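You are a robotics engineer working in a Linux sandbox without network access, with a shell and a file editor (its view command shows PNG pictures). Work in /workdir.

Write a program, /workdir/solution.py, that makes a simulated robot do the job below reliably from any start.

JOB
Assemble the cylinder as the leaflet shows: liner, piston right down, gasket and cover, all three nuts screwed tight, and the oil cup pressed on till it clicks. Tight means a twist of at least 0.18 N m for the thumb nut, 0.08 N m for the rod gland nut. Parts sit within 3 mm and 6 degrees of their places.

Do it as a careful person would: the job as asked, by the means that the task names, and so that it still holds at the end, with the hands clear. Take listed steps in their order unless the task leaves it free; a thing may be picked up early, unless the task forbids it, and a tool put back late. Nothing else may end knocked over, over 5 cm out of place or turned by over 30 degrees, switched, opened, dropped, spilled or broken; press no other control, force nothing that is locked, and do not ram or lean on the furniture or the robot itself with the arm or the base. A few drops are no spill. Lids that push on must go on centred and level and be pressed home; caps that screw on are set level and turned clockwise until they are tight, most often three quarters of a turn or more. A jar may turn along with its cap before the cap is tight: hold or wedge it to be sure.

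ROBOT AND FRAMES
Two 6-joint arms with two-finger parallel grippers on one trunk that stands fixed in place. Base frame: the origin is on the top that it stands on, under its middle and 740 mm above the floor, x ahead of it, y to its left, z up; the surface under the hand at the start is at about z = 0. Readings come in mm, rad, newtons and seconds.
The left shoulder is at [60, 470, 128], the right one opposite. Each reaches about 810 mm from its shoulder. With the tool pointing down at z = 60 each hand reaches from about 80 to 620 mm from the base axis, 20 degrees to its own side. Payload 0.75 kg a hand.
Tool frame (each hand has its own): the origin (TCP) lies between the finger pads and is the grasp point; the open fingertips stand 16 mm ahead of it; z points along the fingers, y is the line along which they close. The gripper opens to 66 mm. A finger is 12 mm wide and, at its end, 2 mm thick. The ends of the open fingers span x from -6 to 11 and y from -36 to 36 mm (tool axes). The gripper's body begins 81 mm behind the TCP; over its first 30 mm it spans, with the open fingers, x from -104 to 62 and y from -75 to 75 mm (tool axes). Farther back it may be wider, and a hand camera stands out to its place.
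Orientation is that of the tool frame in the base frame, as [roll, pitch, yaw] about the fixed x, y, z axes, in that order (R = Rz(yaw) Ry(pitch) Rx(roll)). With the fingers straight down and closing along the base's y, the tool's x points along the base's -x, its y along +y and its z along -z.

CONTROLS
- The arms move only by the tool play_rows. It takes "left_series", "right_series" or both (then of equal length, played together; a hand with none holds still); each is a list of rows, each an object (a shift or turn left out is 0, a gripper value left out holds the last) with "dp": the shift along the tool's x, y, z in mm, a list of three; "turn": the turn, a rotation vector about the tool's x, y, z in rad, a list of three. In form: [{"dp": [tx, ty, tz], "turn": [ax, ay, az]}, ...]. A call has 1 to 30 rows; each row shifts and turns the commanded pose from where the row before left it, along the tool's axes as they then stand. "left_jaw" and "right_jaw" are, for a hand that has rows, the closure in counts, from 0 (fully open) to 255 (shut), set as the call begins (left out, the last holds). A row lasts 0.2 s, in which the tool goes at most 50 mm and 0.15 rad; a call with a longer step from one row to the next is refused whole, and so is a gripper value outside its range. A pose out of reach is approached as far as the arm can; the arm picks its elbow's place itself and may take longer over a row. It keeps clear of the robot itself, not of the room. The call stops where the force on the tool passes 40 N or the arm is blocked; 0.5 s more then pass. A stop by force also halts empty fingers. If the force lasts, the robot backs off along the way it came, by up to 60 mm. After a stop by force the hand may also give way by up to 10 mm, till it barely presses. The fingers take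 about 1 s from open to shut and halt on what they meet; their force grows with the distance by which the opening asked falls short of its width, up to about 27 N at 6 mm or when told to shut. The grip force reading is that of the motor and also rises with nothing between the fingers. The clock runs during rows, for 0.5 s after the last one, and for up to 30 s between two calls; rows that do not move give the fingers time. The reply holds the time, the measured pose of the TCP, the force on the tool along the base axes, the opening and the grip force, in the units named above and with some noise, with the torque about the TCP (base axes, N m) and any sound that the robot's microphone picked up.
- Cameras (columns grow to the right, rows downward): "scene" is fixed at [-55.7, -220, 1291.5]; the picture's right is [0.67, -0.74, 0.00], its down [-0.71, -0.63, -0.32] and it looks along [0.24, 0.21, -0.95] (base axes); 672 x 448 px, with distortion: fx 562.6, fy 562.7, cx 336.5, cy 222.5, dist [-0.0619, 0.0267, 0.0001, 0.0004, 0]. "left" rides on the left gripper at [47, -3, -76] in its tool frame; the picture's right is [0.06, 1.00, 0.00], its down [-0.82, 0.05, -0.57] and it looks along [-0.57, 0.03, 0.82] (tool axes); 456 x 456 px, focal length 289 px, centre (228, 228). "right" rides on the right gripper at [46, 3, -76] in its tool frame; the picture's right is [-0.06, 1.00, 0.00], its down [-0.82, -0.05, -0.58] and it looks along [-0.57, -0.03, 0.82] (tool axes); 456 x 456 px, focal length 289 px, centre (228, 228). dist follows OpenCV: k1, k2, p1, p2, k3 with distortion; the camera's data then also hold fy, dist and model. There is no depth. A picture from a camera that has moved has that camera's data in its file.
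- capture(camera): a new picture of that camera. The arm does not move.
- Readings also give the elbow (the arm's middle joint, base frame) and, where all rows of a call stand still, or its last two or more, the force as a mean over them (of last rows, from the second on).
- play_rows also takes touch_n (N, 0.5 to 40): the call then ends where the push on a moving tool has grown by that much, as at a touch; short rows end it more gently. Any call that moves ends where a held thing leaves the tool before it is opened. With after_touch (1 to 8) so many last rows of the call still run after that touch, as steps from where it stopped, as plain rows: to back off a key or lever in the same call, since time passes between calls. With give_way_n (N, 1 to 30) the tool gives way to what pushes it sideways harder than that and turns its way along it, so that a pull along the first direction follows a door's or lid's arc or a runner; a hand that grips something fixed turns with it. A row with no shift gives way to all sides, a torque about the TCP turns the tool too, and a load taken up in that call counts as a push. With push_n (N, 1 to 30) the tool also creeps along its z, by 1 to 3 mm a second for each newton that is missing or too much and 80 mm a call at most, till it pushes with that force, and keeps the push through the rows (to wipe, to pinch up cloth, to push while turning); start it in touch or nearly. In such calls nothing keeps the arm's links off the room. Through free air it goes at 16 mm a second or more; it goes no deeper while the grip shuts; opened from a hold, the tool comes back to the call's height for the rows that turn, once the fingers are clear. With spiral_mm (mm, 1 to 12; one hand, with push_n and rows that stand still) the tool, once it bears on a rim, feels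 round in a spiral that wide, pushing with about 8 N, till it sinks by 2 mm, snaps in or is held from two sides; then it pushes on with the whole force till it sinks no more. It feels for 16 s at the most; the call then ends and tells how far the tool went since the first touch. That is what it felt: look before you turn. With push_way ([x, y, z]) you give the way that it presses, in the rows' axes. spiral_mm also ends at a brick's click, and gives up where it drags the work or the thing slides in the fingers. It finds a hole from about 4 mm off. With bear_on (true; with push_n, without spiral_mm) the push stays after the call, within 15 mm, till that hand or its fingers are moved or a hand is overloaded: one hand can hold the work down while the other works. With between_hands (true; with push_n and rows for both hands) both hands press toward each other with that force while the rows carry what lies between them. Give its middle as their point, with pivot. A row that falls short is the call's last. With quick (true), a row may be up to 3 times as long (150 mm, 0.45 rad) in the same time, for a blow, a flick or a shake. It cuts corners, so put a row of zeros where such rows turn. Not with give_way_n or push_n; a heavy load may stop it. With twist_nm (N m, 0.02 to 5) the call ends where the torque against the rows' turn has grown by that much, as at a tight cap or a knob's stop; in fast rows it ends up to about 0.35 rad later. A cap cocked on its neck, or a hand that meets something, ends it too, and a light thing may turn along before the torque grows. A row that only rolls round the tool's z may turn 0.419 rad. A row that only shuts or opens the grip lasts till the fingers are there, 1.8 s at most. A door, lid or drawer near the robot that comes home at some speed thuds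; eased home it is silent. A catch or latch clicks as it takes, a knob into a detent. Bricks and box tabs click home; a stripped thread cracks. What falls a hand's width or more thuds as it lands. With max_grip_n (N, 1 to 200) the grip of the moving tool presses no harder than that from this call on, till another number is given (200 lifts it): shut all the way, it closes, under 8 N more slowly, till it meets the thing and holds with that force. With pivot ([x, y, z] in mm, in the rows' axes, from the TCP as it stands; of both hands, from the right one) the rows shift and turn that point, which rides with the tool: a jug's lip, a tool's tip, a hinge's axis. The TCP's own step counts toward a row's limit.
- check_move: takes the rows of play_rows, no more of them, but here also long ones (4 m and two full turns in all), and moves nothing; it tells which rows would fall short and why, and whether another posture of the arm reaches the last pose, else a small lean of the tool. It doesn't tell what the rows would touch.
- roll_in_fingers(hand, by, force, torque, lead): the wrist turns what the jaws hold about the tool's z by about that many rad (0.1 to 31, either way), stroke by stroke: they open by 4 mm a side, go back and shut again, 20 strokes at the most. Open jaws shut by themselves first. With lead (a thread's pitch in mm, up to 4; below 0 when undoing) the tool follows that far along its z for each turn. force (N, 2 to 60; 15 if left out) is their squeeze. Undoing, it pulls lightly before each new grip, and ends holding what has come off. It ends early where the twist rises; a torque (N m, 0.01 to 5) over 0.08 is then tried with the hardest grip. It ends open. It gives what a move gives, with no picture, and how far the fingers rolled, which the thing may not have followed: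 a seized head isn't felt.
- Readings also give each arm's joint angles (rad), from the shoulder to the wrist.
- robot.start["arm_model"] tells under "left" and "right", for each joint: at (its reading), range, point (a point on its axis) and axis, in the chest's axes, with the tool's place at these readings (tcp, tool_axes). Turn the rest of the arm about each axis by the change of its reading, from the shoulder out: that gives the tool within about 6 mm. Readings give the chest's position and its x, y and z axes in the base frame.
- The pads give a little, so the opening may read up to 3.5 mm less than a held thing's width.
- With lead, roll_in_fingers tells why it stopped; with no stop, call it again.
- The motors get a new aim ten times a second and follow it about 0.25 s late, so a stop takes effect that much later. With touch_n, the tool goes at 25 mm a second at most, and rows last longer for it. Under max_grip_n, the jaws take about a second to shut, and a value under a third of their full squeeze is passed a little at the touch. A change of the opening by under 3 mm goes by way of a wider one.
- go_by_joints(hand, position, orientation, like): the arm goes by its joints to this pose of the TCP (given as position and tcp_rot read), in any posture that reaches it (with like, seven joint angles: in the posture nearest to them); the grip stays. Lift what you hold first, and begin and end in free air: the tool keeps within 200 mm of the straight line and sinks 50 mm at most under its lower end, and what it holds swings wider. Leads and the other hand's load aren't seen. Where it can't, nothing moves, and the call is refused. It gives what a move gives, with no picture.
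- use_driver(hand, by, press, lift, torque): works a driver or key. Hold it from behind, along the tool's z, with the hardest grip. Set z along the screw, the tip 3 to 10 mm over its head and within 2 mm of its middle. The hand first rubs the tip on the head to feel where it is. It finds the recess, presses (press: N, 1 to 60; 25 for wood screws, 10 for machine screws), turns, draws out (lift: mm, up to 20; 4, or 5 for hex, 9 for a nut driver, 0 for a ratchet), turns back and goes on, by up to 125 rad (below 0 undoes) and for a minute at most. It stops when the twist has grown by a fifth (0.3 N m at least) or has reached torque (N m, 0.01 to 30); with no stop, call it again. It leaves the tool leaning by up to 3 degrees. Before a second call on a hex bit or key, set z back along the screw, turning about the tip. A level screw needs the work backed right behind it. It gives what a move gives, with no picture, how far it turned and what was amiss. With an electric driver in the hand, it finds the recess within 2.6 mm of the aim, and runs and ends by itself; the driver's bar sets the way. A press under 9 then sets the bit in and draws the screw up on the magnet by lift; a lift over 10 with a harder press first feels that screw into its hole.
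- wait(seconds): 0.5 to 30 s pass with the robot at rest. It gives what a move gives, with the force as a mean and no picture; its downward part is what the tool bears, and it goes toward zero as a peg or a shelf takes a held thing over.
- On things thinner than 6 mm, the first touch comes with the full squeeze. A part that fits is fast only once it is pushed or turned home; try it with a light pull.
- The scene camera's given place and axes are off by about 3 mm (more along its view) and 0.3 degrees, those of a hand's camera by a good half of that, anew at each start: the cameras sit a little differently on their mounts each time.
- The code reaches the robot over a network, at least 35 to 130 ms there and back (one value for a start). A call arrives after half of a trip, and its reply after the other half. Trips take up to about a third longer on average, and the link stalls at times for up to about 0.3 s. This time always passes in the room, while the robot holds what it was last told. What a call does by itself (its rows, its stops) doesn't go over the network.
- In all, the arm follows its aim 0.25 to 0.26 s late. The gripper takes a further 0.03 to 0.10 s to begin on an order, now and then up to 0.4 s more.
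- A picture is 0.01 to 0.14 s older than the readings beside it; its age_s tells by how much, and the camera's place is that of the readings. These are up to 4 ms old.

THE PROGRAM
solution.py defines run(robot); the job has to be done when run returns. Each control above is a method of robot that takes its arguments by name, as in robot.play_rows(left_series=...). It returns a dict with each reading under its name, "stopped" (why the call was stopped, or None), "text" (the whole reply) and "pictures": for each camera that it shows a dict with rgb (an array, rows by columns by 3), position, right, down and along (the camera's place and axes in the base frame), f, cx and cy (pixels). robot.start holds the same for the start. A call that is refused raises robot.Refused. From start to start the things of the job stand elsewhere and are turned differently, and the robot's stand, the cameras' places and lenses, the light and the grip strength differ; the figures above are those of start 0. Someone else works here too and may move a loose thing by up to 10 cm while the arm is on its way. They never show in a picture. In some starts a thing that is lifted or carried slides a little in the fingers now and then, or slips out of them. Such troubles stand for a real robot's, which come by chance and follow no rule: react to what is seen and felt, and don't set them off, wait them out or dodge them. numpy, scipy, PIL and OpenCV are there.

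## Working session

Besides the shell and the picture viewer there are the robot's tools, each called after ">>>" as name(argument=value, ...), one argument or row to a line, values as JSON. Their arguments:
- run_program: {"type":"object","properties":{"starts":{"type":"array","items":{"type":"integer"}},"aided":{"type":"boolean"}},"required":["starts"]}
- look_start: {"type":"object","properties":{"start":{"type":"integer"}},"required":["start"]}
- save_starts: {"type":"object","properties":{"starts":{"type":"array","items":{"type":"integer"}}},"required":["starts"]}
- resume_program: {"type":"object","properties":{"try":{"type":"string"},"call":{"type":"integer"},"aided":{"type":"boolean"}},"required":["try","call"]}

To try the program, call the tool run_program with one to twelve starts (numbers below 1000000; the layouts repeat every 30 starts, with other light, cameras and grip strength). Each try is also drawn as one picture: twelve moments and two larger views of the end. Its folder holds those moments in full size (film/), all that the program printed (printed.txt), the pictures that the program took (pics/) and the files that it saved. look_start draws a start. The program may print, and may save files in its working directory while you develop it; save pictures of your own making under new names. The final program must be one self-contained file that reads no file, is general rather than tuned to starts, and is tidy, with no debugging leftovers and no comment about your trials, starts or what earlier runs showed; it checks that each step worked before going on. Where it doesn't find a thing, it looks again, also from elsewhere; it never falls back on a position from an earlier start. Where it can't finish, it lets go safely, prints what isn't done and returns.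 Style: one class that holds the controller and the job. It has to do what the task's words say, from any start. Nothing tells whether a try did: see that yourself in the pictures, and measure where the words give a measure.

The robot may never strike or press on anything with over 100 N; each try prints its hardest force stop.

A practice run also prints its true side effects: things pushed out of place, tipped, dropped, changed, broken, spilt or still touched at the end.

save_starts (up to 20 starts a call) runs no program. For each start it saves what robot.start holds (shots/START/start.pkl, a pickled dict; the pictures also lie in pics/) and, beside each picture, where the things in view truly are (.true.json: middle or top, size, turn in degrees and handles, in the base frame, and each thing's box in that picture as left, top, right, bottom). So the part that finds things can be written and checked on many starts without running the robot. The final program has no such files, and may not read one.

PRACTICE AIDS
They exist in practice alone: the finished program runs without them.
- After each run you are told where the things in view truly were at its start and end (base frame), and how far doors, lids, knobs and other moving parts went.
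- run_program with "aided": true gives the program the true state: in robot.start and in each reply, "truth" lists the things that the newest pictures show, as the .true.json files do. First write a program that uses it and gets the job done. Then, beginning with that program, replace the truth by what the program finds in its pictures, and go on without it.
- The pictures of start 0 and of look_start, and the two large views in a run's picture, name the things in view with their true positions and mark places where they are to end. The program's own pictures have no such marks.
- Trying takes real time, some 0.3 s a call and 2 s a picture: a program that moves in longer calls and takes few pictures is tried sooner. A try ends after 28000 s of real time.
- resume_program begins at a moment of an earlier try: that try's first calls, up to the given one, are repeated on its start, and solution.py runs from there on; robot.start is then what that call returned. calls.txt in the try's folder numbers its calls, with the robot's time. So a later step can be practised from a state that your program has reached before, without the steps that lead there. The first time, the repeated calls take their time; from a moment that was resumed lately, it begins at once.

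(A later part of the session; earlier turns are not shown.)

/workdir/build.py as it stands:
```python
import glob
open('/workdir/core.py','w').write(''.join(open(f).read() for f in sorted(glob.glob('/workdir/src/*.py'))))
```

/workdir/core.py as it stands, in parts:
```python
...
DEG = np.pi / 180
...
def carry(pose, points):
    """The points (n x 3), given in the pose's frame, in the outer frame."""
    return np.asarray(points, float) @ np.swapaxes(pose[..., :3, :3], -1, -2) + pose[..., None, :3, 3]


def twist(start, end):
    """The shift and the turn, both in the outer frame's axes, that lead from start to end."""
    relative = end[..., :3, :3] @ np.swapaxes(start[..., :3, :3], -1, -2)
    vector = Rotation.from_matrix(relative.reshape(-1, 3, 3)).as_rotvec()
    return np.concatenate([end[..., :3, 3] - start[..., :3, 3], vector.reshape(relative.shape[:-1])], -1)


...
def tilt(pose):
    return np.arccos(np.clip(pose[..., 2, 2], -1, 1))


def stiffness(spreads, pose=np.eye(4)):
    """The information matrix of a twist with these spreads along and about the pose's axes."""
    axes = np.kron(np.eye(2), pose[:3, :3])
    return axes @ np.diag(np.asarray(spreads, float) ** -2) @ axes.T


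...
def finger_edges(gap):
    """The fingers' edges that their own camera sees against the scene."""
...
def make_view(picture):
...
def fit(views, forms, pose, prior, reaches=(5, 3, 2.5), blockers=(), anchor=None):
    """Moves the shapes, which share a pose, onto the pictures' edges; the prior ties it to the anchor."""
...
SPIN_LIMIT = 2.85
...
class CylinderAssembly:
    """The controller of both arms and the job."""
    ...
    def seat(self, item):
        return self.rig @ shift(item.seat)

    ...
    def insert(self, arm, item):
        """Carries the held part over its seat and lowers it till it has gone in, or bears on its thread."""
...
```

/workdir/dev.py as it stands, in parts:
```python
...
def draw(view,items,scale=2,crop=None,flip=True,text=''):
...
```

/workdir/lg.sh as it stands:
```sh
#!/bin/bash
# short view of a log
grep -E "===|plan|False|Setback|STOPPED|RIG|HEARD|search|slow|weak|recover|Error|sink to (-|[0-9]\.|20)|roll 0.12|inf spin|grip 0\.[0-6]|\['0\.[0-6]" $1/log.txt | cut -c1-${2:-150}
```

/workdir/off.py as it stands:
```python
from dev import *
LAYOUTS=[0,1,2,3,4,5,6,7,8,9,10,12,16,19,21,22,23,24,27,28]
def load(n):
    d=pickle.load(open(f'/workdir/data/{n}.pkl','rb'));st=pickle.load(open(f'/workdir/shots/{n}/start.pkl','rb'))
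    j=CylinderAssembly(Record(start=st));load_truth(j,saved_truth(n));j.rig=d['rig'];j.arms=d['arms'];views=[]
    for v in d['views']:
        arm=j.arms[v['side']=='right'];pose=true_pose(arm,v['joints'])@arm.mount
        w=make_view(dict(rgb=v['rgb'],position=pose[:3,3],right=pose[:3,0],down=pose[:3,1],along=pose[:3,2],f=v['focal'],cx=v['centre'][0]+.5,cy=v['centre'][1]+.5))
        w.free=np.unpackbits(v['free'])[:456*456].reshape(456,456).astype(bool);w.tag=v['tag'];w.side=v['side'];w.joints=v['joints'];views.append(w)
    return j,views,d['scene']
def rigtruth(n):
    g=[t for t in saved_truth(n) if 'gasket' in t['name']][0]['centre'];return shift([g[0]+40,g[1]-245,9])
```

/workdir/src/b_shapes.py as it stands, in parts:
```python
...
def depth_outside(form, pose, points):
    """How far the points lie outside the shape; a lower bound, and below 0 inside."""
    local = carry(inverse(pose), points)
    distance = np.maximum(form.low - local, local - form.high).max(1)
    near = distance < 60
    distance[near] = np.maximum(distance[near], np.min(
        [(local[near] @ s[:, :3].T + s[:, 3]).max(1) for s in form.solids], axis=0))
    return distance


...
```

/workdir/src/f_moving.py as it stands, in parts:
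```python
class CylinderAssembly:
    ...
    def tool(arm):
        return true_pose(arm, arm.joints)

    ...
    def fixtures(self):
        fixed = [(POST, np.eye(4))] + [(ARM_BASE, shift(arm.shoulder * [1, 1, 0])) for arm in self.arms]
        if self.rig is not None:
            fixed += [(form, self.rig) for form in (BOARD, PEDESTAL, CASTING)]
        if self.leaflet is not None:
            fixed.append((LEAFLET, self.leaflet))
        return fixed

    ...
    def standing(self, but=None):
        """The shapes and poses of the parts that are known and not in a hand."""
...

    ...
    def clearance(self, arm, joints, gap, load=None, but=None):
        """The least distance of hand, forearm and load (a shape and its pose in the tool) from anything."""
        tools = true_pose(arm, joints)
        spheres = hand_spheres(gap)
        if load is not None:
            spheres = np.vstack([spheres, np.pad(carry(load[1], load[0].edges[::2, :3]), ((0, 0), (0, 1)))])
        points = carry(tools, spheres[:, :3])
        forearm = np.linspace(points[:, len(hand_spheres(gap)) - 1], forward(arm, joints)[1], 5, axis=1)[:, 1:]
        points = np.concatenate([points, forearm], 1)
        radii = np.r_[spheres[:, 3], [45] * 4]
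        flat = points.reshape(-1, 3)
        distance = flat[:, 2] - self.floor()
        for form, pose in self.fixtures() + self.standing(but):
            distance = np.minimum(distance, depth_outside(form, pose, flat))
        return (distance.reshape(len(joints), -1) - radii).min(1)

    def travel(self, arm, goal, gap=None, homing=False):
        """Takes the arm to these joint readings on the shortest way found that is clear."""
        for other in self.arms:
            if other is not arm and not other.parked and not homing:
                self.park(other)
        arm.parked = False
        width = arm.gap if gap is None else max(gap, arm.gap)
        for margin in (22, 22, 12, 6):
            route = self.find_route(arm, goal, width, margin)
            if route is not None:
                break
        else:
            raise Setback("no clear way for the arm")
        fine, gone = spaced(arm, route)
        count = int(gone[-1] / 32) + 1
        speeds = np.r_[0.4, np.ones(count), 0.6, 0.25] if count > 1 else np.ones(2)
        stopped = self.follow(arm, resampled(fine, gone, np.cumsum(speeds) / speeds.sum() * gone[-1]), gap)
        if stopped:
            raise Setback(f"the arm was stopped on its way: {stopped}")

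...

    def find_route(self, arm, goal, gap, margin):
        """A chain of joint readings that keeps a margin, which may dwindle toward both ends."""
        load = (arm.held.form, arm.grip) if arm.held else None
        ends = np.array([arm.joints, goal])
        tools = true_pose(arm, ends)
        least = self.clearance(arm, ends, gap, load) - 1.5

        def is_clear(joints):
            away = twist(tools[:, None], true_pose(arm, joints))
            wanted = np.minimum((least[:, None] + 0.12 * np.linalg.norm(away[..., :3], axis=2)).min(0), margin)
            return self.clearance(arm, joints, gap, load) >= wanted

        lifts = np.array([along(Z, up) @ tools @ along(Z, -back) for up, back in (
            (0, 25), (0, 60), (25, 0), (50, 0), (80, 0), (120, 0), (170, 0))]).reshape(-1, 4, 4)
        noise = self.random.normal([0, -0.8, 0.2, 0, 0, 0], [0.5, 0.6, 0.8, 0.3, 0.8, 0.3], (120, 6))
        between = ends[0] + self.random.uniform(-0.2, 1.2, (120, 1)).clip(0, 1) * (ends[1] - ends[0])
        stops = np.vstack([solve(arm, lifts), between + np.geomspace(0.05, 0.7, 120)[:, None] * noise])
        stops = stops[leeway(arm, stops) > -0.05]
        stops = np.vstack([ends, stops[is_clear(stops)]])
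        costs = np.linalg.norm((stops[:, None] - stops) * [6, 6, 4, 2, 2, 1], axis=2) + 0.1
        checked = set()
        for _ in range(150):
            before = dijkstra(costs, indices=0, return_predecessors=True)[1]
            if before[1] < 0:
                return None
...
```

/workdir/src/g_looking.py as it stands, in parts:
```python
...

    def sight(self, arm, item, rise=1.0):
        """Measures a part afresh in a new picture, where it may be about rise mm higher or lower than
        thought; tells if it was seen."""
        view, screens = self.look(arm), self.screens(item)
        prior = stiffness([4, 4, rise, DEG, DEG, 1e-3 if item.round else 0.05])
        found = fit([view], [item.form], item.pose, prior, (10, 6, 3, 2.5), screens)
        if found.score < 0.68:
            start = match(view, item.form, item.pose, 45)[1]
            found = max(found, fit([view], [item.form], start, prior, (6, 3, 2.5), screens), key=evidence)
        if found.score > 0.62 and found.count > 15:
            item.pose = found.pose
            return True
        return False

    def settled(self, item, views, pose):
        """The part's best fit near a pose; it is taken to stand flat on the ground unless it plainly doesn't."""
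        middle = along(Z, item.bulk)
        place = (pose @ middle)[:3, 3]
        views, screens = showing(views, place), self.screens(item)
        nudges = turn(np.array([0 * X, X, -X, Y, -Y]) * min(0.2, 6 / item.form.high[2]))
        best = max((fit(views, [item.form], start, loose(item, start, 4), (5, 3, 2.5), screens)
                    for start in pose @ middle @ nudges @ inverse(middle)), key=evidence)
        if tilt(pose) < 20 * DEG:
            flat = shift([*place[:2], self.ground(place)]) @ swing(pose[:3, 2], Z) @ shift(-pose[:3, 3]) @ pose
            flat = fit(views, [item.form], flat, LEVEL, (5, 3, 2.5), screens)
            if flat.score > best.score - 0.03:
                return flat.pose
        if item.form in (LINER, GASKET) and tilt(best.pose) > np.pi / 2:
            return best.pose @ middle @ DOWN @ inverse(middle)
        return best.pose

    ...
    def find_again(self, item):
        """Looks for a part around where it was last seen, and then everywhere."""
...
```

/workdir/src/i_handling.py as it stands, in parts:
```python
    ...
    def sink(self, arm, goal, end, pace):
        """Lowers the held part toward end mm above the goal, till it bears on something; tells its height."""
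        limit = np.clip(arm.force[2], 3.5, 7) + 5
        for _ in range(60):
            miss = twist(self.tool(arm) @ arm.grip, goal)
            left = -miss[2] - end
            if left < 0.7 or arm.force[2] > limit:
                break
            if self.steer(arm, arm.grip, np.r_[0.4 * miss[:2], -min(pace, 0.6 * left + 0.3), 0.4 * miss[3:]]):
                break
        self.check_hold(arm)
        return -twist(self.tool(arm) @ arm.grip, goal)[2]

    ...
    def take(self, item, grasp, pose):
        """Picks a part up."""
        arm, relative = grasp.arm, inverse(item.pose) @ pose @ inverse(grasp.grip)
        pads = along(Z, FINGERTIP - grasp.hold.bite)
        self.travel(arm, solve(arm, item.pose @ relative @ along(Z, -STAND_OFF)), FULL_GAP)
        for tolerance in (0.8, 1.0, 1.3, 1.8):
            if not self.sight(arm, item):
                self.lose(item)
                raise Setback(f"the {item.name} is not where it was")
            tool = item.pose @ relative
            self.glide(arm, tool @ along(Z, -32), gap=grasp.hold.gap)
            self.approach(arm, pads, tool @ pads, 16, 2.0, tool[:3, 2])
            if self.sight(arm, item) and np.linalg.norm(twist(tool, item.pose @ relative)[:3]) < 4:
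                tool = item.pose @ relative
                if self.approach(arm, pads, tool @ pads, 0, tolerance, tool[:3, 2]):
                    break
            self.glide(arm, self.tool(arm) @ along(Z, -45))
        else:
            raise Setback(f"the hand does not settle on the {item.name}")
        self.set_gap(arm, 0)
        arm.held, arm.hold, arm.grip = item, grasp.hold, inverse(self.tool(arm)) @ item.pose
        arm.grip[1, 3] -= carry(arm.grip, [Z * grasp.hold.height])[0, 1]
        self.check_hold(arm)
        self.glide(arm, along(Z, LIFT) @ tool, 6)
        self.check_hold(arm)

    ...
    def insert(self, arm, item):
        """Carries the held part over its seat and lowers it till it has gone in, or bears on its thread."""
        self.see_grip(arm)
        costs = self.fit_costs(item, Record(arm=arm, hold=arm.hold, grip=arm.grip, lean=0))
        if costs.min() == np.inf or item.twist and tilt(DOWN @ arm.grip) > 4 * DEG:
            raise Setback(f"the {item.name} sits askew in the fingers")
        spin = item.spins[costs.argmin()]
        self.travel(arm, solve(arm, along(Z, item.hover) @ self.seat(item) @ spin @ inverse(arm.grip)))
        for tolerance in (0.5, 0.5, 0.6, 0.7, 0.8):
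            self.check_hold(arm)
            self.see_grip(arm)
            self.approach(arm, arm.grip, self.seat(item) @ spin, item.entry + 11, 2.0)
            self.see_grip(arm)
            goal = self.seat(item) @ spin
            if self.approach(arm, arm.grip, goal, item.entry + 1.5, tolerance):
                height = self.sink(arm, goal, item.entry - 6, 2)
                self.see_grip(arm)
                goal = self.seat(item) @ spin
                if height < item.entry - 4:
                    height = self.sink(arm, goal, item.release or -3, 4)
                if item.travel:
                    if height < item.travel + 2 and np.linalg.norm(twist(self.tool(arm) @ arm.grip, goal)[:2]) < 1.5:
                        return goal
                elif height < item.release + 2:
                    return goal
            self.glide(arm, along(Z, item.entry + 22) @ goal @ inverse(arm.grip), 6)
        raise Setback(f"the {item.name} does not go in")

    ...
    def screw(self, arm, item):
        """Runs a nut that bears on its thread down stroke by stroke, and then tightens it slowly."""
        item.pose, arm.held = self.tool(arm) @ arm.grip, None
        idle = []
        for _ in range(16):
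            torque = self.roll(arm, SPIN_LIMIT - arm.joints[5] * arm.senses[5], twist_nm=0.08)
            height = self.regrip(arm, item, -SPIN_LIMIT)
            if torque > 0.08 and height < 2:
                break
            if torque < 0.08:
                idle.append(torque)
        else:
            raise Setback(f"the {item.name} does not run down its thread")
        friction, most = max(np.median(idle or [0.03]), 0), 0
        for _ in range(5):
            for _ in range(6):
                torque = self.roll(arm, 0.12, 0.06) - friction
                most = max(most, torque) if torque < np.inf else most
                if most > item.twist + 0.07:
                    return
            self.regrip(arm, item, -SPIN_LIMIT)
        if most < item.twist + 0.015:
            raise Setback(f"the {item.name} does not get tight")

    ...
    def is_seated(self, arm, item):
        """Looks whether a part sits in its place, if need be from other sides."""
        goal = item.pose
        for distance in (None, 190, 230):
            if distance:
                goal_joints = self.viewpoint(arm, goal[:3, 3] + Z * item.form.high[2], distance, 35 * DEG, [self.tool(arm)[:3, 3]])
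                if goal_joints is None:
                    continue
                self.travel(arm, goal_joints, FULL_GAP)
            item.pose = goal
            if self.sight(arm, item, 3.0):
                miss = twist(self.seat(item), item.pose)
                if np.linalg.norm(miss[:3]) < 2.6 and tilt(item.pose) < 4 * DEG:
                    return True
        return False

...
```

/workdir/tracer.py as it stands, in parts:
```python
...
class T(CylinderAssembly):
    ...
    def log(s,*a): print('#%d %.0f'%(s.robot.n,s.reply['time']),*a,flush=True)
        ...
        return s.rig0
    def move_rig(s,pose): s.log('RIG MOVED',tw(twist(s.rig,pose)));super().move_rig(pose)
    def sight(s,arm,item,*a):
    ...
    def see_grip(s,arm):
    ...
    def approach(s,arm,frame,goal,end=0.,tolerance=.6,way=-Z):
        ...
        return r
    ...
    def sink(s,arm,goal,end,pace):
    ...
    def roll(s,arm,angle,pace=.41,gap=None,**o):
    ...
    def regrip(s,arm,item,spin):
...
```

```bash
cd /workdir; python3 - <<'EOF'
def sub(p,*pairs):
    s=open(p).read()
    for a,b in pairs:
        assert s.count(a)==1,(p,a,s.count(a))
        s=s.replace(a,b)
    open(p,'w').write(s)
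sub('src/f_moving.py',
("""        for margin in (22, 22, 12, 6):
            route = self.find_route(arm, goal, width, margin)""","""        for margin, detours in ((22, 0), (22, 60), (13, 0), (13, 120), (6, 120)):
            route = self.find_route(arm, goal, width, margin, detours)"""),
("def find_route(self, arm, goal, gap, margin):","def find_route(self, arm, goal, gap, margin, detours):"),
("0.8, 0.3], (120, 6))","0.8, 0.3], (detours, 6))"),("1.2, (120, 1))","1.2, (detours, 1))"),("0.7, 120)[:, None]","0.7, detours)[:, None]"),
("""        for form, pose in self.fixtures() + self.standing(but):
            distance = np.minimum(distance, depth_outside(form, pose, flat))
""","""        for form, pose in self.fixtures() + self.standing(but):
            corners = carry(pose, np.vstack(form.blocks))
            near = ((flat > corners.min(0) - 75) & (flat < corners.max(0) + 75)).all(1)
            distance[near] = np.minimum(distance[near], depth_outside(form, pose, flat[near]))
"""))
sub('src/b_shapes.py',("""    distance = np.maximum(form.low - local, local - form.high).max(1)
    near = distance < 60
    distance[near] = np.maximum(distance[near], np.min(
        [(local[near] @ s[:, :3].T + s[:, 3]).max(1) for s in form.solids], axis=0))
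    return distance
""","""    return np.maximum(np.maximum(form.low - local, local - form.high).max(1),
                      np.min([(s[:, :3] @ local.T + s[:, 3:]).max(0) for s in form.solids], axis=0))
"""))
sub('src/g_looking.py',
('''    def sight(self, arm, item, rise=1.0):
        """Measures a part afresh in a new picture, where it may be about rise mm higher or lower than
        thought; tells if it was seen."""''','''    def sight(self, arm, item, rise=0.7, lean=None):
        """Measures a part afresh in a new picture, given how far its height and tilt are in doubt; tells if
        it was seen."""
        lean = lean or (DEG if tilt(item.pose) > DEG else 0.05 * DEG)'''),
("stiffness([4, 4, rise, DEG, DEG,","stiffness([4, 4, rise, lean, lean,"))
sub('src/i_handling.py',
("""        limit = np.clip(arm.force[2], 3.5, 7) + 5
        for _ in range(60):
            miss = twist(self.tool(arm) @ arm.grip, goal)
            left = -miss[2] - end
            if left < 0.7 or arm.force[2] > limit:
                break
""","""        before = np.inf
        for _ in range(60):
            miss = twist(self.tool(arm) @ arm.grip, goal)
            left = -miss[2] - end
            if left < 0.7 or arm.force[2] > (8 if before - left < 1 else 13):
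                break
            before = left
"""),
("for tolerance in (0.8, 1.0, 1.3, 1.8):","for tolerance in (1.0, 1.2, 1.5, 2.0):"),
("for tolerance in (0.5, 0.5, 0.6, 0.7, 0.8):","for tolerance in (0.8, 0.7, 0.6, 0.8, 1.0):"),
("""            if self.approach(arm, arm.grip, goal, item.entry + 1.5, tolerance):
                height = self.sink(arm, goal, item.entry - 6, 2)
                self.see_grip(arm)
                goal = self.seat(item) @ spin
                if height < item.entry - 4:
                    height = self.sink(arm, goal, item.release or -3, 4)
                if item.travel:
                    if height < item.travel + 2 and np.linalg.norm(twist(self.tool(arm) @ arm.grip, goal)[:2]) < 1.5:
                        return goal
                elif height < item.release + 2:
                    return goal
""","""            if self.approach(arm, arm.grip, goal, item.entry + 2, tolerance):
                height = self.sink(arm, goal, item.entry - 6, 2)
                self.see_grip(arm)
                if height < item.entry - 4:
                    self.sink(arm, goal, item.release or -3, 4)
                miss = twist(goal, self.tool(arm) @ arm.grip)
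                if "snap" in self.heard or miss[2] < item.release + item.travel + 3.5 and (
                        not item.twist or np.linalg.norm(miss[:2]) < 2):
                    return goal
"""),
("""        friction, most = max(np.median(idle or [0.03]), 0), 0
        for _ in range(5):
            for _ in range(6):
                torque = self.roll(arm, 0.12, 0.06) - friction
                most = max(most, torque) if torque < np.inf else most
                if most > item.twist + 0.07:
                    return
            self.regrip(arm, item, -SPIN_LIMIT)
        if most < item.twist + 0.015:
""","""        friction, most = np.clip(np.median(idle or [0.04]), 0.02, 0.06), 0
        for _ in range(5):
            before = 0
            for _ in range(7):
                torque = self.roll(arm, 0.1, 0.05) - friction
                if torque == np.inf:
                    break
                most, before = max(most, min(torque, before)), torque
                if most > item.twist + 0.02 and torque > item.twist + 0.06:
                    return
            self.regrip(arm, item, -SPIN_LIMIT)
        if most < item.twist + 0.01:
"""),
("if self.sight(arm, item, 3.0):","if self.sight(arm, item, 3.0, 2 * DEG):"))
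sub('tracer.py',("    def move_rig","    def find_again(s,item): s.log('find again',item.name,item.last_seen);super().find_again(item)\n    def move_rig"))
EOF
sed -i 's/roll 0.12|/roll 0.10|find again|/' lg.sh; python3 build.py; export OMP_NUM_THREADS=1; python3 t8.py 2; (for i in $(seq 1 12); do sleep 120; top -b -n1 | head -16; done > /tmp/top.txt 2>&1 &)
```

```text
2 [335.  20.]  lin:l0[0.0]f1.7 pis:l15[0.1]f0.6 gas:l0[0.5]f2.5 cov:l0[0.3]f1.2 thu:r30[0.9]>0@-150,130>l0[0.1]f0.6 thu:r0[0.1]f1.4 gla:r15[1.6]>0@-150,130>l0[1.1]f2.0 oil:r15[0.3]f1.6 17s
```

>>> run_program(
  starts=[21,10,16,2],
  aided=true,
)

```text
start 21: the program ran to its end; ended at 63 s after 29 calls; force stops 0; side effects: none; picture: runs/024_start21/film.png
truly, at the start (base frame, mm): cylinder liner middle [225.0, 148.0, 37.0], turned -121.0 degrees; piston middle [416.0, 91.0, 38.0], turned -109.0 degrees; cover gasket middle [195.0, 265.0, 22.0], turned -90.0 degrees; cylinder cover middle [382.0, 302.0, 19.0], turned 40.0 degrees; thumb nut middle [237.0, -115.0, 22.0], turned 38.0 degrees; thumb nut middle [263.0, -200.0, 22.0], turned 36.0 degrees; rod gland nut middle [330.0, -97.0, 17.0], turned 51.0 degrees; oil cup middle [388.0, -46.0, 16.0], turned -3.0 degrees; cylinder casting middle [235.0, 20.0, 53.0], turned -90.0 degrees; cylinder board middle [250.0, 20.0, 11.0], turned -90.0 degrees; leaflet middle [525.0, 20.0, 133.0], turned -90.0 degrees
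truly, at the end (base frame, mm): cylinder liner middle [225.0, 148.0, 37.0], turned -121.0 degrees; piston middle [416.0, 91.0, 38.0], turned -109.0 degrees; cover gasket middle [195.0, 265.0, 22.0], turned -90.0 degrees; cylinder cover middle [382.0, 302.0, 19.0], turned 40.0 degrees; thumb nut middle [237.0, -115.0, 22.0], turned 38.0 degrees; thumb nut middle [263.0, -200.0, 22.0], turned 36.0 degrees; rod gland nut middle [330.0, -97.0, 17.0], turned 51.0 degrees; oil cup middle [388.0, -46.0, 16.0], turned -3.0 degrees; cylinder casting middle [235.0, 20.0, 53.0], turned -90.0 degrees; cylinder board middle [250.0, 20.0, 11.0], turned -90.0 degrees; leaflet middle [525.0, 20.0, 133.0], turned -90.0 degrees
ValueError: operands could not be broadcast together with shapes (144,9) (229,9) 
       ^^^^^^^^^^^^^^^^^^^^^^^^^^^^

start 10: the program ran to its end; ended at 66 s after 30 calls; force stops 0; side effects: none; picture: runs/024_start10/film.png
truly, at the start (base frame, mm): cylinder liner middle [140.0, 155.0, 37.0], turned -88.0 degrees; piston middle [255.0, 159.0, 59.0], turned 41.0 degrees; cover gasket middle [145.0, 265.0, 22.0], turned -90.0 degrees; cylinder cover middle [327.0, 312.0, 19.0], turned 11.0 degrees; thumb nut middle [171.0, -98.0, 22.0], turned -108.0 degrees; thumb nut middle [151.0, -212.0, 22.0], turned 76.0 degrees; rod gland nut middle [321.0, -105.0, 12.0], turned -38.0 degrees; oil cup middle [344.0, -168.0, 17.0], turned 143.0 degrees; leaflet middle [460.0, -58.0, 133.0], turned -93.0 degrees; cylinder casting middle [185.0, 20.0, 53.0], turned -90.0 degrees; cylinder board middle [200.0, 20.0, 11.0], turned -90.0 degrees
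truly, at the end (base frame, mm): cylinder liner middle [140.0, 155.0, 37.0], turned -88.0 degrees; piston middle [255.0, 159.0, 59.0], turned 41.0 degrees; cover gasket middle [145.0, 265.0, 22.0], turned -90.0 degrees; cylinder cover middle [327.0, 312.0, 19.0], turned 11.0 degrees; thumb nut middle [171.0, -98.0, 22.0], turned -108.0 degrees; thumb nut middle [151.0, -212.0, 22.0], turned 76.0 degrees; rod gland nut middle [321.0, -105.0, 12.0], turned -38.0 degrees; oil cup middle [344.0, -168.0, 17.0], turned 143.0 degrees; cylinder casting middle [185.0, 20.0, 53.0], turned -90.0 degrees; cylinder board middle [200.0, 20.0, 11.0], turned -90.0 degrees; leaflet middle [460.0, -58.0, 133.0], turned -93.0 degrees
ValueError: operands could not be broadcast together with shapes (144,9) (229,9) 
       ^^^^^^^^^^^^^^^^^^^^^^^^^^^^

start 16: the program ran to its end; ended at 63 s after 29 calls; force stops 0; side effects: none; picture: runs/024_start16/film.png
truly, at the start (base frame, mm): cylinder liner middle [213.0, 121.0, 37.0], turned 47.0 degrees; piston middle [312.0, 128.0, 59.0], turned 74.0 degrees; cover gasket middle [195.0, 265.0, 22.0], turned -90.0 degrees; cylinder cover middle [287.0, 326.0, 22.0], turned -82.0 degrees; thumb nut middle [212.0, -86.0, 22.0], turned -76.0 degrees; thumb nut middle [231.0, -158.0, 22.0], turned 49.0 degrees; rod gland nut middle [325.0, -115.0, 17.0], turned 130.0 degrees; oil cup middle [381.0, -155.0, 9.0], turned -95.0 degrees; leaflet middle [505.0, 32.0, 133.0], turned -93.0 degrees; cylinder casting middle [235.0, 20.0, 53.0], turned -90.0 degrees; cylinder board middle [250.0, 20.0, 11.0], turned -90.0 degrees
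truly, at the end (base frame, mm): cylinder liner middle [213.0, 121.0, 37.0], turned 47.0 degrees; piston middle [312.0, 128.0, 59.0], turned 74.0 degrees; cover gasket middle [195.0, 265.0, 22.0], turned -90.0 degrees; cylinder cover middle [287.0, 326.0, 22.0], turned -82.0 degrees; thumb nut middle [212.0, -86.0, 22.0], turned -76.0 degrees; thumb nut middle [231.0, -158.0, 22.0], turned 49.0 degrees; rod gland nut middle [325.0, -115.0, 17.0], turned 130.0 degrees; oil cup middle [381.0, -155.0, 9.0], turned -95.0 degrees; cylinder casting middle [235.0, 20.0, 53.0], turned -90.0 degrees; cylinder board middle [250.0, 20.0, 11.0], turned -90.0 degrees; leaflet middle [505.0, 32.0, 133.0], turned -93.0 degrees
ValueError: operands could not be broadcast together with shapes (144,9) (85,9) 
       ^^^^^^^^^^^^^^^^^^^^^^^^^^^^

start 2: the program ran to its end; ended at 345 s after 236 calls; force stops 0; side effects: none; picture: runs/024_start2/film.png
truly, at the start (base frame, mm): cylinder liner middle [290.0, 155.0, 37.0], turned -88.0 degrees; piston middle [393.0, 154.0, 59.0], turned 49.0 degrees; cover gasket middle [295.0, 265.0, 22.0], turned -90.0 degrees; cylinder cover middle [445.0, 242.0, 22.0], turned -14.0 degrees; thumb nut middle [319.0, -124.0, 22.0], turned 131.0 degrees; thumb nut middle [295.0, -243.0, 22.0], turned 165.0 degrees; rod gland nut middle [492.0, -108.0, 8.0], turned -105.0 degrees; oil cup middle [346.0, -227.0, 25.0], turned 57.0 degrees; cylinder casting middle [335.0, 20.0, 53.0], turned -90.0 degrees; cylinder board middle [350.0, 20.0, 11.0], turned -90.0 degrees; leaflet middle [625.0, 20.0, 133.0], turned -90.0 degrees
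truly, at the end (base frame, mm): cylinder liner middle [335.0, 20.0, 51.0], turned -86.0 degrees; piston middle [335.0, 19.0, 73.0], turned 37.0 degrees; cover gasket middle [262.0, 267.0, 10.0], turned -89.0 degrees; cylinder cover middle [445.0, 242.0, 22.0], turned -14.0 degrees; thumb nut middle [319.0, -124.0, 22.0], turned 131.0 degrees; thumb nut middle [295.0, -243.0, 22.0], turned 165.0 degrees; rod gland nut middle [492.0, -108.0, 8.0], turned -105.0 degrees; oil cup middle [346.0, -227.0, 25.0], turned 57.0 degrees
#164 227 STOPPED stopped in row 8 (left hand): the held thing left the tool; the commanded pose is now the measured one
Setback: the gasket is not in the fingers.
Setback: the gasket is not in the fingers.
Setback: the gasket is not in the fingers.
Setback: no hand can get at the gasket.
Setback: no hand can get at the gasket.
Setback: no hand can get at the gasket.
Not done: gasket, cover, thumb nut, thumb nut, gland nut, oil cup.
#231 336 recover
```

```bash
cd /workdir; sed -n '/=== part 2/,$p' runs/024_start2/log.txt | cut -c1-200; grep -A8 PID /tmp/top.txt | head -24 | cut -c1-100
```

```text
#147 207 === part 2
#147 207 plan gasket left 1 0 tilt 0 None 0s
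#149 211   sight True ['0.91/123'] g0.80/380 [-0.37 0.48 0.27 | 0.00 -0.00 0.04] vs truth [-1.2  0.5  0.3] T0/0 d18
#155 217   approach 16 True 5 steps [-1.24 1.01 0.89 | 0.18 0.03 -0.30] F [-2.1  0.6  2.6]
#156 217   sight True ['0.90/122'] g0.81/183 [-0.04 0.07 0.10 | 0.01 -0.00 -0.04] vs truth [-1.2  0.6  0.4] T0/0 d19
#162 223   approach 0 True 6 steps [0.50 0.17 -1.06 | -0.00 -0.04 -0.15] F [-0.2 -0.2  1.9]
#164 227 STOPPED stopped in row 8 (left hand): the held thing left the tool; the commanded pose is now the measured one
Setback: the gasket is not in the fingers.
#164 227 recover
#168 232 === part 2
#168 232 find again gasket [294.47 268.37  52.73]
#172 240 plan gasket left 1 0 tilt 0 None 0s
#174 248   sight True ['0.91/123'] g0.80/377 [-0.29 0.23 0.43 | 0.00 -0.00 -0.06] vs truth [-1.5  0.7  0.4] T0/0 d20
#181 255   approach 16 True 6 steps [-0.74 0.34 0.28 | 0.21 0.26 -0.07] F [-1.1  1.3  1.5]
#182 255   sight True ['0.90/121'] g0.82/201 [-0.05 0.06 -0.01 | 0.01 -0.00 0.01] vs truth [-1.6  0.8  0.4] T0/0 d21
#187 260   approach 0 True 5 steps [0.32 0.79 0.22 | 0.09 -0.03 0.15] F [0.9 0.6 3.3]
Setback: the gasket is not in the fingers.
#188 262 recover
#192 268 === part 2
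#192 268 find again gasket [284.01 268.84  21.3 ]
#196 275 plan gasket left 1 0 tilt 0 None 0s
#198 283   sight True ['0.91/123'] g0.80/384 [-0.52 0.46 0.23 | 0.00 -0.00 -0.04] vs truth [-1.6  0.8  0.2] T0/0 d22
#204 289   approach 16 True 5 steps [-0.56 -0.26 0.50 | 0.30 0.21 -0.14] F [-1.4 -1.1  3.3]
#205 289   sight True ['0.90/121'] g0.81/200 [-0.06 0.07 0.06 | 0.01 -0.00 -0.01] vs truth [-1.7  0.9  0.3] T0/0 d23
#210 294   approach 0 True 5 steps [-0.62 0.49 -0.54 | 0.13 0.20 -0.07] F [-0.1  0.4  3.5]
Setback: the gasket is not in the fingers.
#211 296 recover
#215 302 === part 2
#215 302 find again gasket [283.21 268.92  21.19]
#223 321 search 3s [('gasket', (array([262., 269.,   9.]), 0))]
Setback: no hand can get at the gasket.
#223 321 recover
#227 330 === part 2
Setback: no hand can get at the gasket.
#227 330 recover
#231 336 === part 2
Setback: no hand can get at the gasket.
#231 336 recover
Not done: gasket, cover, thumb nut, thumb nut, gland nut, oil cup.
  PID USER      PR  NI    VIRT    RES    SHR S  %CPU  %MEM     TIME+ COMMAND
 4940 agent     20   0  464952 152180  55504 R  87.2   3.7   0:06.41 python3.13
    1 root      10 -10   73620  17652   9836 S   4.8   0.4   1:19.89 process_a+
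 4934 agent     20   0   19188  15488   8764 S   4.8   0.4   0:00.46 python3.13
    2 root      20   0       0      0      0 S   0.0   0.0   0:00.00 kthreadd
    3 root      20   0       0      0      0 S   0.0   0.0   0:00.00 pool_work+
    4 root       0 -20       0      0      0 I   0.0   0.0   0:00.00 kworker/R+
    5 root       0 -20       0      0      0 I   0.0   0.0   0:00.00 kworker/R+
    6 root       0 -20       0      0      0 I   0.0   0.0   0:00.00 kworker/R+
--
  PID USER      PR  NI    VIRT    RES    SHR S  %CPU  %MEM     TIME+ COMMAND
  441 root      20   0   29700  24060   5612 S   4.9   0.6   4:14.23 python3.13
 4972 agent     20   0    8484   5560   3300 R   4.9   0.1   0:00.01 top
    1 root      10 -10   69028  14236   9836 S   0.0   0.3   1:20.59 process_a+
    2 root      20   0       0      0      0 S   0.0   0.0   0:00.00 kthreadd
    3 root      20   0       0      0      0 S   0.0   0.0   0:00.00 pool_work+
    4 root       0 -20       0      0      0 I   0.0   0.0   0:00.00 kworker/R+
    5 root       0 -20       0      0      0 I   0.0   0.0   0:00.00 kworker/R+
    6 root       0 -20       0      0      0 I   0.0   0.0   0:00.00 kworker/R+
--
  PID USER      PR  NI    VIRT    RES    SHR S  %CPU  %MEM     TIME+ COMMAND
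    1 root      10 -10   69028  14236   9836 S   4.9   0.3   1:21.08 process_a+
 4690 root      20   0       0      0      0 I   4.9   0.0   0:11.22 kdamond.0
 4934 agent     20   0   19188  15512   8764 S   4.9   0.4   0:02.07 python3.13
```

View /workdir/runs/024_start2/film.png

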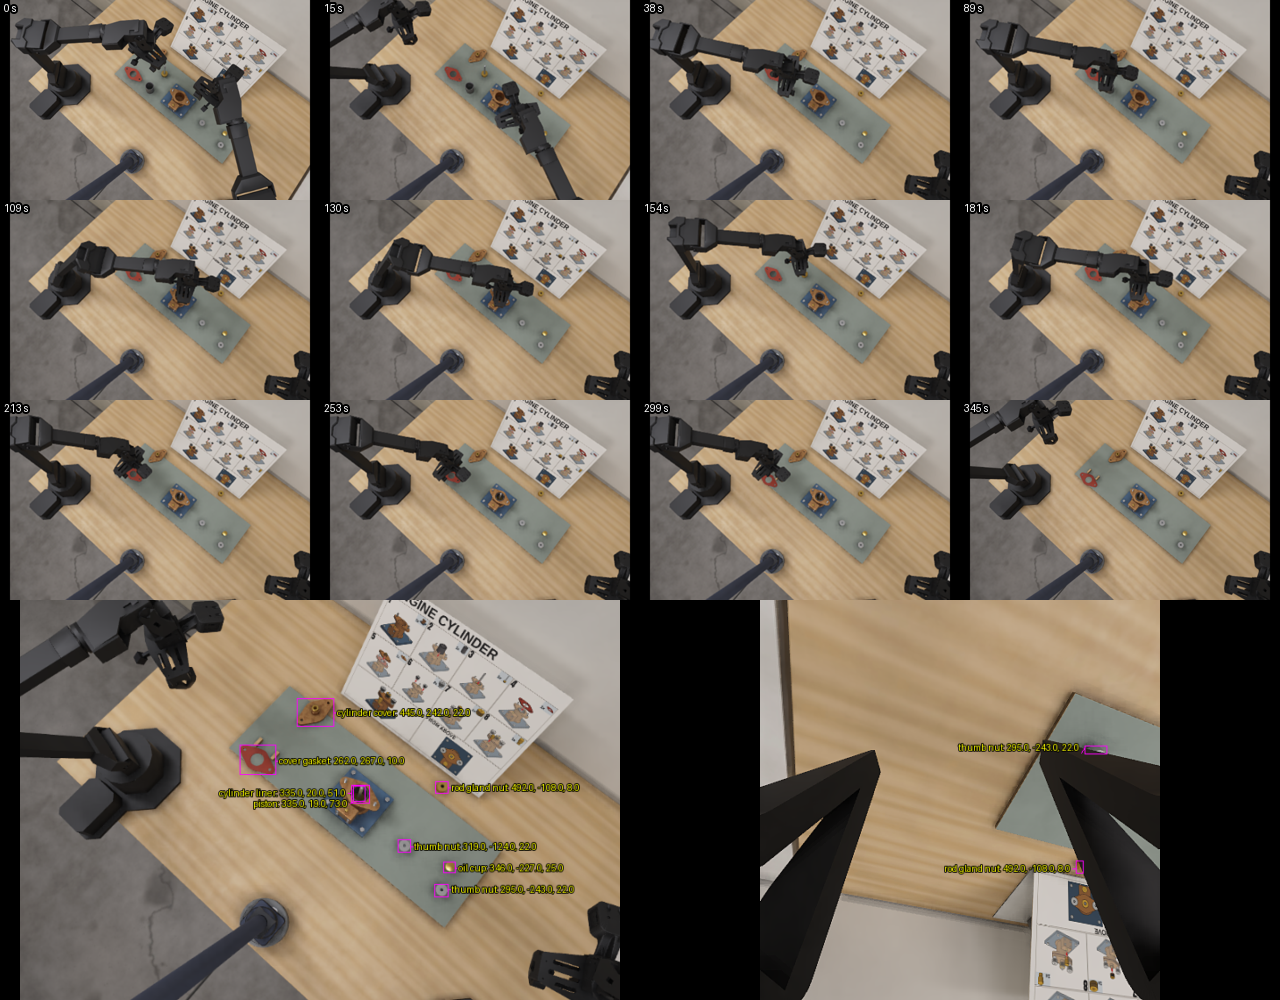

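```bash
cd /workdir/runs/024_start2; ls | head -50; sed -n '160,166p;186,190p;208,213p' calls.txt | cut -c1-400; ls pics | tail -20; cd /workdir; cat mont.py
```

```text
calls.txt
d001.jpg
d002.jpg
d003.jpg
d004.jpg
d005.jpg
d006.jpg
d007.jpg
d008.jpg
d009.jpg
d010.jpg
d011.jpg
d012.jpg
d013.jpg
d014.jpg
d015.jpg
d016.jpg
d017.jpg
d018.jpg
d019.jpg
d020.jpg
d021.jpg
d022.jpg
d023.jpg
film
film.png
log.txt
pics
printed.txt
solution.py
state_147.pkl
state_168.pkl
state_192.pkl
state_215.pkl
state_227.pkl
state_231.pkl
state_28.pkl
state_76.pkl
160 221.1 s play_rows
161 221.9 s play_rows
162 222.8 s play_rows
163 224.5 s play_rows
164 226.7 s play_rows
165 227.9 s play_rows
166 229.8 s play_rows
186 258.9 s play_rows
187 259.7 s play_rows
188 261.5 s play_rows
189 262.8 s play_rows
190 264.6 s play_rows
208 292.4 s play_rows
209 293.3 s play_rows
210 294.1 s play_rows
211 295.9 s play_rows
212 297.2 s play_rows
213 299.0 s play_rows
199_left.json
199_left.png
208_left.json
208_left.png
221_left.json
221_left.png
223_left.json
223_left.png
226_left.json
226_left.png
233_left.json
233_left.png
246_left.json
246_left.png
248_left.json
248_left.png
251_left.json
251_left.png
253_left.json
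253_left.png
import cv2,numpy as np,sys,glob,os
def mont(files,out,cols=4,scale=1,flip=True,label=True):
    ims=[]
    for f in files:
        im=cv2.imread(f) if isinstance(f,str) else f
        if isinstance(f,str) and flip and 'scene' not in f and 'film' not in f: im=im[::-1,::-1]
        im=cv2.resize(im,None,fx=scale,fy=scale,interpolation=cv2.INTER_CUBIC if scale>1 else cv2.INTER_AREA)
        if label and isinstance(f,str): cv2.putText(im,os.path.basename(f)[:-4],(3,14),0,0.5,(0,255,255),1)
        ims.append(im)
    h=max(i.shape[0] for i in ims);w=max(i.shape[1] for i in ims)
    rows=(len(ims)+cols-1)//cols
    M=np.zeros((rows*h,cols*w,3),np.uint8)
    for k,i in enumerate(ims): M[k//cols*h:k//cols*h+i.shape[0],k%cols*w:k%cols*w+i.shape[1]]=i
    cv2.imwrite(out,M)
if __name__=='__main__':
    mont(sys.argv[3:],'v/m.png',int(sys.argv[1]),float(sys.argv[2]))
```

```bash
cd /workdir; R=runs/024_start2; python3 - <<'EOF'
import pickle,sys
sys.path.insert(0,'/workdir')
for n in (168,192,215):
    d=pickle.load(open(f'/workdir/runs/024_start2/state_{n}.pkl','rb'));print(n,d['arms'][0].gap,d['arms'][0].errors[15:18],d['arms'][0].mount[:3,3])
EOF
python3 mont.py 3 0.5 $R/d018.jpg $R/d019.jpg $R/d020.jpg $R/d021.jpg $R/d023.jpg runs/023_start0/d021.jpg
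```

```text
168 65.7 [-1.03853156  0.77810175  3.48214446] [ 46.29732032  -2.87889681 -81.89044518]
192 65.9 [-1.07016238  0.71149775  3.45961459] [ 46.29732032  -2.87889681 -81.89044518]
215 66.2 [-1.0899066   0.70487794  3.48423921] [ 46.29732032  -2.87889681 -81.89044518]
```

View /workdir/v/m.png

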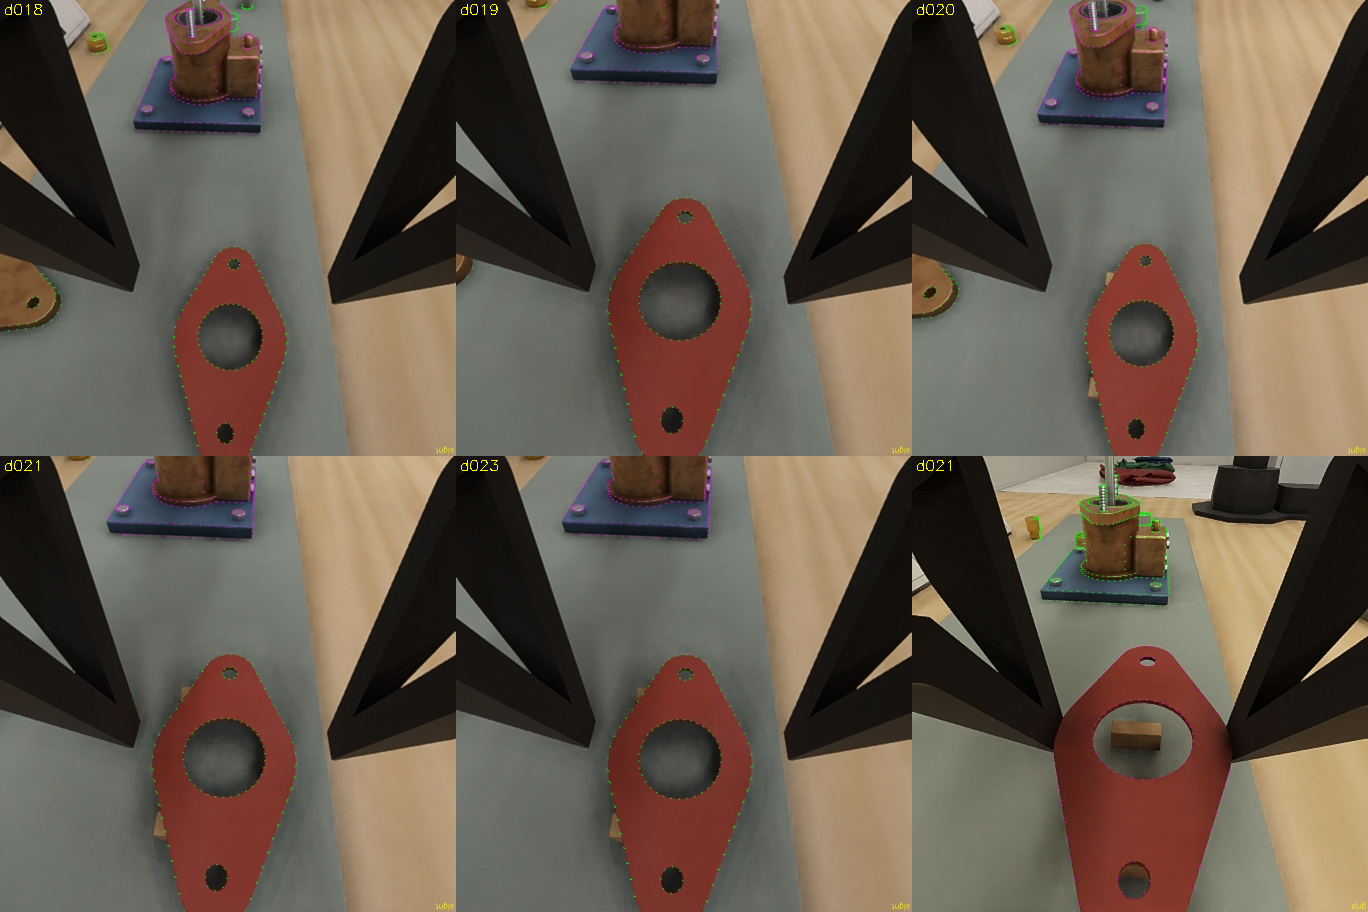

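```bash
cd /workdir; sed -i 's/if item.form in (LINER, GASKET) and/if item.name in ("liner", "gasket") and/' src/g_looking.py; python3 build.py; cat > t10.py <<'EOF'
from off import *
ims=[]
for n in range(30):
    st=pickle.load(open(f'shots/{n}/start.pkl','rb'));j=CylinderAssembly(Record(start=st));s=''
    d=pickle.load(open(f'data/{n}.pkl','rb')) if n in LAYOUTS else None
    for k,a in enumerate(j.arms):
        v=make_view(st['pictures'][a.side]);v.pose=a.mount;f=fit([v],[finger_edges(a.gap)],np.eye(4),stiffness([5]*3+[1e-4]*3),(2,))
        s+=' | %s d%s %.2f sd%s e%s'%(a.read_mount[:3,3].round(0),(a.mount[:3,3]-a.read_mount[:3,3]).round(1),f.score,np.sqrt(np.diag(np.linalg.inv(f.information[:3,:3]))).round(1),d['arms'][k].errors[15:18].round(1) if d else '')
        if n in(0,2) and k==0: ims.append(draw(v,[(finger_edges(a.gap),np.eye(4))],2)[:700])
    print(n,s.replace('  ',' '))
cv2.imwrite('v/m.png',np.vstack(ims))
EOF
python3 t10.py
```

```text
0  | [ 47. -2. -76.] d[-4.9 0.7 2.2] 0.63 sd[0.1 0. 0.2] e[0.9 0.3 0. ] | [ 47.  2. -76.] d[ 0.1 1.6 -1.2] 0.94 sd[0.1 0. 0.2] e[ 1.2 -0.3 -0.3]
1  | [ 47. -3. -76.] d[ 0.5 2. -0.7] 0.95 sd[0.1 0. 0.2] e[ 1.1 -0.7 0. ] | [ 46.  2. -76.] d[-0.9 0.3 -0.9] 0.95 sd[0. 0. 0.2] e[ 0.2 -0.2 0.1]
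2  | [ 47. -3. -77.] d[-1.1 0.4 -5.3] 0.55 sd[0.1 0.1 0.3] e[-0.5 1.2 0.8] | [ 46.  3. -76.] d[ 1.6 0.7 -1.2] 0.93 sd[0.1 0. 0.2] e[ 0.2 0.3 -0.1]
3  | [ 46. -2. -77.] d[ 1.1 -1.7 0.3] 0.94 sd[0.1 0. 0.2] e[ 0.4 0.6 -0.1] | [ 47.  3. -76.] d[-3.  0.4 -0.5] 0.85 sd[0. 0. 0.2] e[ 1.2 0.2 -0.2]
4  | [ 46. -1. -77.] d[ 2.5 -1.4 -2.5] 0.95 sd[0.1 0. 0.2] e[ 0.7 1.1 -0.1] | [ 47.  2. -76.] d[-1.6 -0.4 -1.2] 0.94 sd[0. 0. 0.2] e[ 1.8 -0.1 0.1]
5  | [ 46. -2. -77.] d[-1.6 -0.4 4.1] 0.94 sd[0. 0. 0.1] e[ 0.2 1.1 -0.6] | [ 47.  3. -76.] d[-3.5 -1.  2.4] 0.55 sd[0.1 0. 0.3] e[1.4 0.1 0.1]
6  | [ 45. -2. -77.] d[ 0.5 -0.8 -0. ] 0.93 sd[0. 0. 0.2] e[-0.1 0.6 -0. ] | [ 47.  3. -76.] d[-3.2 1.6 1.9] 0.93 sd[0. 0. 0.1] e[ 1.5 0.6 -0. ]
7  | [ 46. -2. -76.] d[ 0.9 -0.3 -0.6] 0.95 sd[0.1 0. 0.2] e[ 0.7 0.6 -0.1] | [ 48.  3. -76.] d[-0.2 0.4 -3.1] 0.95 sd[0.1 0. 0.2] e[1.7 0.3 0.4]
8  | [ 46. -2. -76.] d[ 1.2 -1.  0.4] 0.95 sd[0.1 0. 0.2] e[ 0.4 0.5 -0.2] | [ 48.  3. -76.] d[ 0.1 -0.2 -10.2] 0.58 sd[0.1 0.1 0.3] e[-0.2 -2.  2.6]
9  | [ 46. -2. -76.] d[ 1. -0.3 -1. ] 0.94 sd[0.1 0. 0.2] e[ 0.2 0.7 -0.1] | [ 47.  3. -76.] d[-5.2 -0.1 2.6] 0.63 sd[0.1 0. 0.2] e[ 1.1 0.7 -0.1]
10  | [ 46. -4. -77.] d[ 0.3 -0.2 -0.2] 0.93 sd[0.1 0. 0.2] e[ 0.4 -1.1 -0.1] | [ 46.  4. -76.] d[-0. -1.2 0.2] 0.91 sd[0.1 0. 0.2] e[ 0.5 1.1 -0. ]
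11  | [ 47. -2. -76.] d[-2. -0.6 0.5] 0.93 sd[0. 0. 0.1] e | [ 47.  2. -76.] d[-1.3 1.3 0.3] 0.93 sd[0. 0. 0.1] e
12  | [ 46. -4. -76.] d[-1.4 1.5 -0.4] 0.94 sd[0. 0. 0.1] e[ 0.5 -1. -0.2] | [ 46.  3. -76.] d[ 0.1 -1.6 -2.7] 0.94 sd[0.1 0. 0.2] e[-0.1 0.6 -0. ]
13  | [ 46. -4. -76.] d[-0.5 -1.2 -1.2] 0.91 sd[0.1 0. 0.2] e | [ 46.  3. -76.] d[-0.4 -0.8 -1.7] 0.93 sd[0. 0. 0.2] e
14  | [ 47. -2. -77.] d[-3.7 -1.9 3.1] 0.94 sd[0. 0. 0.1] e | [ 47.  2. -76.] d[-2.1 1.8 3.4] 0.94 sd[0. 0. 0.1] e
15  | [ 47. -3. -76.] d[-2.  1.7 -1.5] 0.92 sd[0. 0. 0.2] e | [ 46.  3. -76.] d[0.7 1.2 2.5] 0.95 sd[0. 0. 0.1] e
16  | [ 47. -3. -77.] d[-2.3 1.4 2.1] 0.93 sd[0. 0. 0.1] e[ 1.9 -0.7 -0.4] | [ 45.  2. -76.] d[-0.2 0.7 -1.3] 0.94 sd[0. 0. 0.2] e[ 0. -0.1 0.1]
17  | [ 46. -2. -76.] d[-0.3 -1.3 -2.2] 0.94 sd[0.1 0. 0.2] e | [ 47.  3. -76.] d[-2.6 -1.5 -0.7] 0.94 sd[0. 0. 0.2] e
18  | [ 46. -2. -76.] d[-1.2 1.  4.5] 0.94 sd[0. 0. 0.1] e | [ 47.  3. -76.] d[-1.9 -1.1 -0.7] 0.93 sd[0. 0. 0.2] e
19  | [ 46. -4. -76.] d[ 1.  0.7 -1.9] 0.95 sd[0.1 0. 0.2] e[ 0.3 -0.8 -0.1] | [ 46.  4. -76.] d[-0.9 -1.9 -0.6] 0.94 sd[0. 0. 0.2] e[0. 0.8 0.2]
20  | [ 48. -3. -76.] d[-2.3 -1.2 3. ] 0.93 sd[0. 0. 0.1] e | [ 47.  2. -76.] d[-1.6 1.6 -4.1] 0.94 sd[0.1 0. 0.2] e
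21  | [ 47. -2. -76.] d[ 0.5 -1.7 -0.6] 0.95 sd[0.1 0. 0.2] e[ 1.1 1. -0.3] | [ 47.  2. -76.] d[ 1.5 -0.8 2.6] 0.94 sd[0.1 0. 0.1] e[ 1.5 -0.2 0.3]
22  | [ 46. -4. -76.] d[-1.5 0.7 0. ] 0.93 sd[0. 0. 0.1] e[ 0.5 -1.1 0.2] | [ 46.  4. -76.] d[-2. -0.8 0. ] 0.94 sd[0. 0. 0.1] e[0.2 0.8 0.1]
23  | [ 45. -2. -76.] d[ 0.6 -0.2 1.7] 0.91 sd[0. 0. 0.1] e[ 0. -0.1 0.1] | [ 47.  3. -76.] d[-0.9 -0.7 -2.2] 0.94 sd[0.1 0. 0.2] e[ 1.4 0.4 -0. ]
24  | [ 46. -4. -76.] d[ 0.5 1.7 -0.3] 0.94 sd[0.1 0. 0.2] e[ 0.8 -0.9 -0. ] | [ 46.  3. -76.] d[ 0.6 -0.5 0.9] 0.95 sd[0. 0. 0.1] e[0.5 0.9 0.1]
25  | [ 47. -3. -76.] d[0.2 1.2 0.5] 0.94 sd[0.1 0. 0.2] e | [ 46.  2. -76.] d[-1.4 -1.4 2.1] 0.94 sd[0. 0. 0.1] e
26  | [ 46. -2. -77.] d[-0.8 0.2 3.6] 0.66 sd[0.1 0. 0.2] e | [ 47.  3. -76.] d[-1.9 1.  0. ] 0.93 sd[0. 0. 0.2] e
27  | [ 46. -2. -76.] d[-1.5 0.3 4.6] 0.93 sd[0. 0. 0.1] e[ 0.2 0.3 -0. ] | [ 48.  3. -76.] d[ 0.1 2.1 -0.8] 0.95 sd[0.1 0. 0.2] e[2.1 0.1 0.2]
28  | [ 48. -2. -76.] d[-1.5 -0.5 -1.7] 0.94 sd[0.1 0. 0.2] e[1.9 0.2 0. ] | [ 46.  2. -76.] d[-3.  2.5 -0.1] 0.93 sd[0. 0. 0.1] e[ 0.7 -0.7 -0.1]
29  | [ 46. -2. -76.] d[ 2. -1.1 -1.7] 0.95 sd[0.1 0. 0.2] e | [ 47.  3. -76.] d[-0.4 1. -1.9] 0.95 sd[0.1 0. 0.2] e
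```

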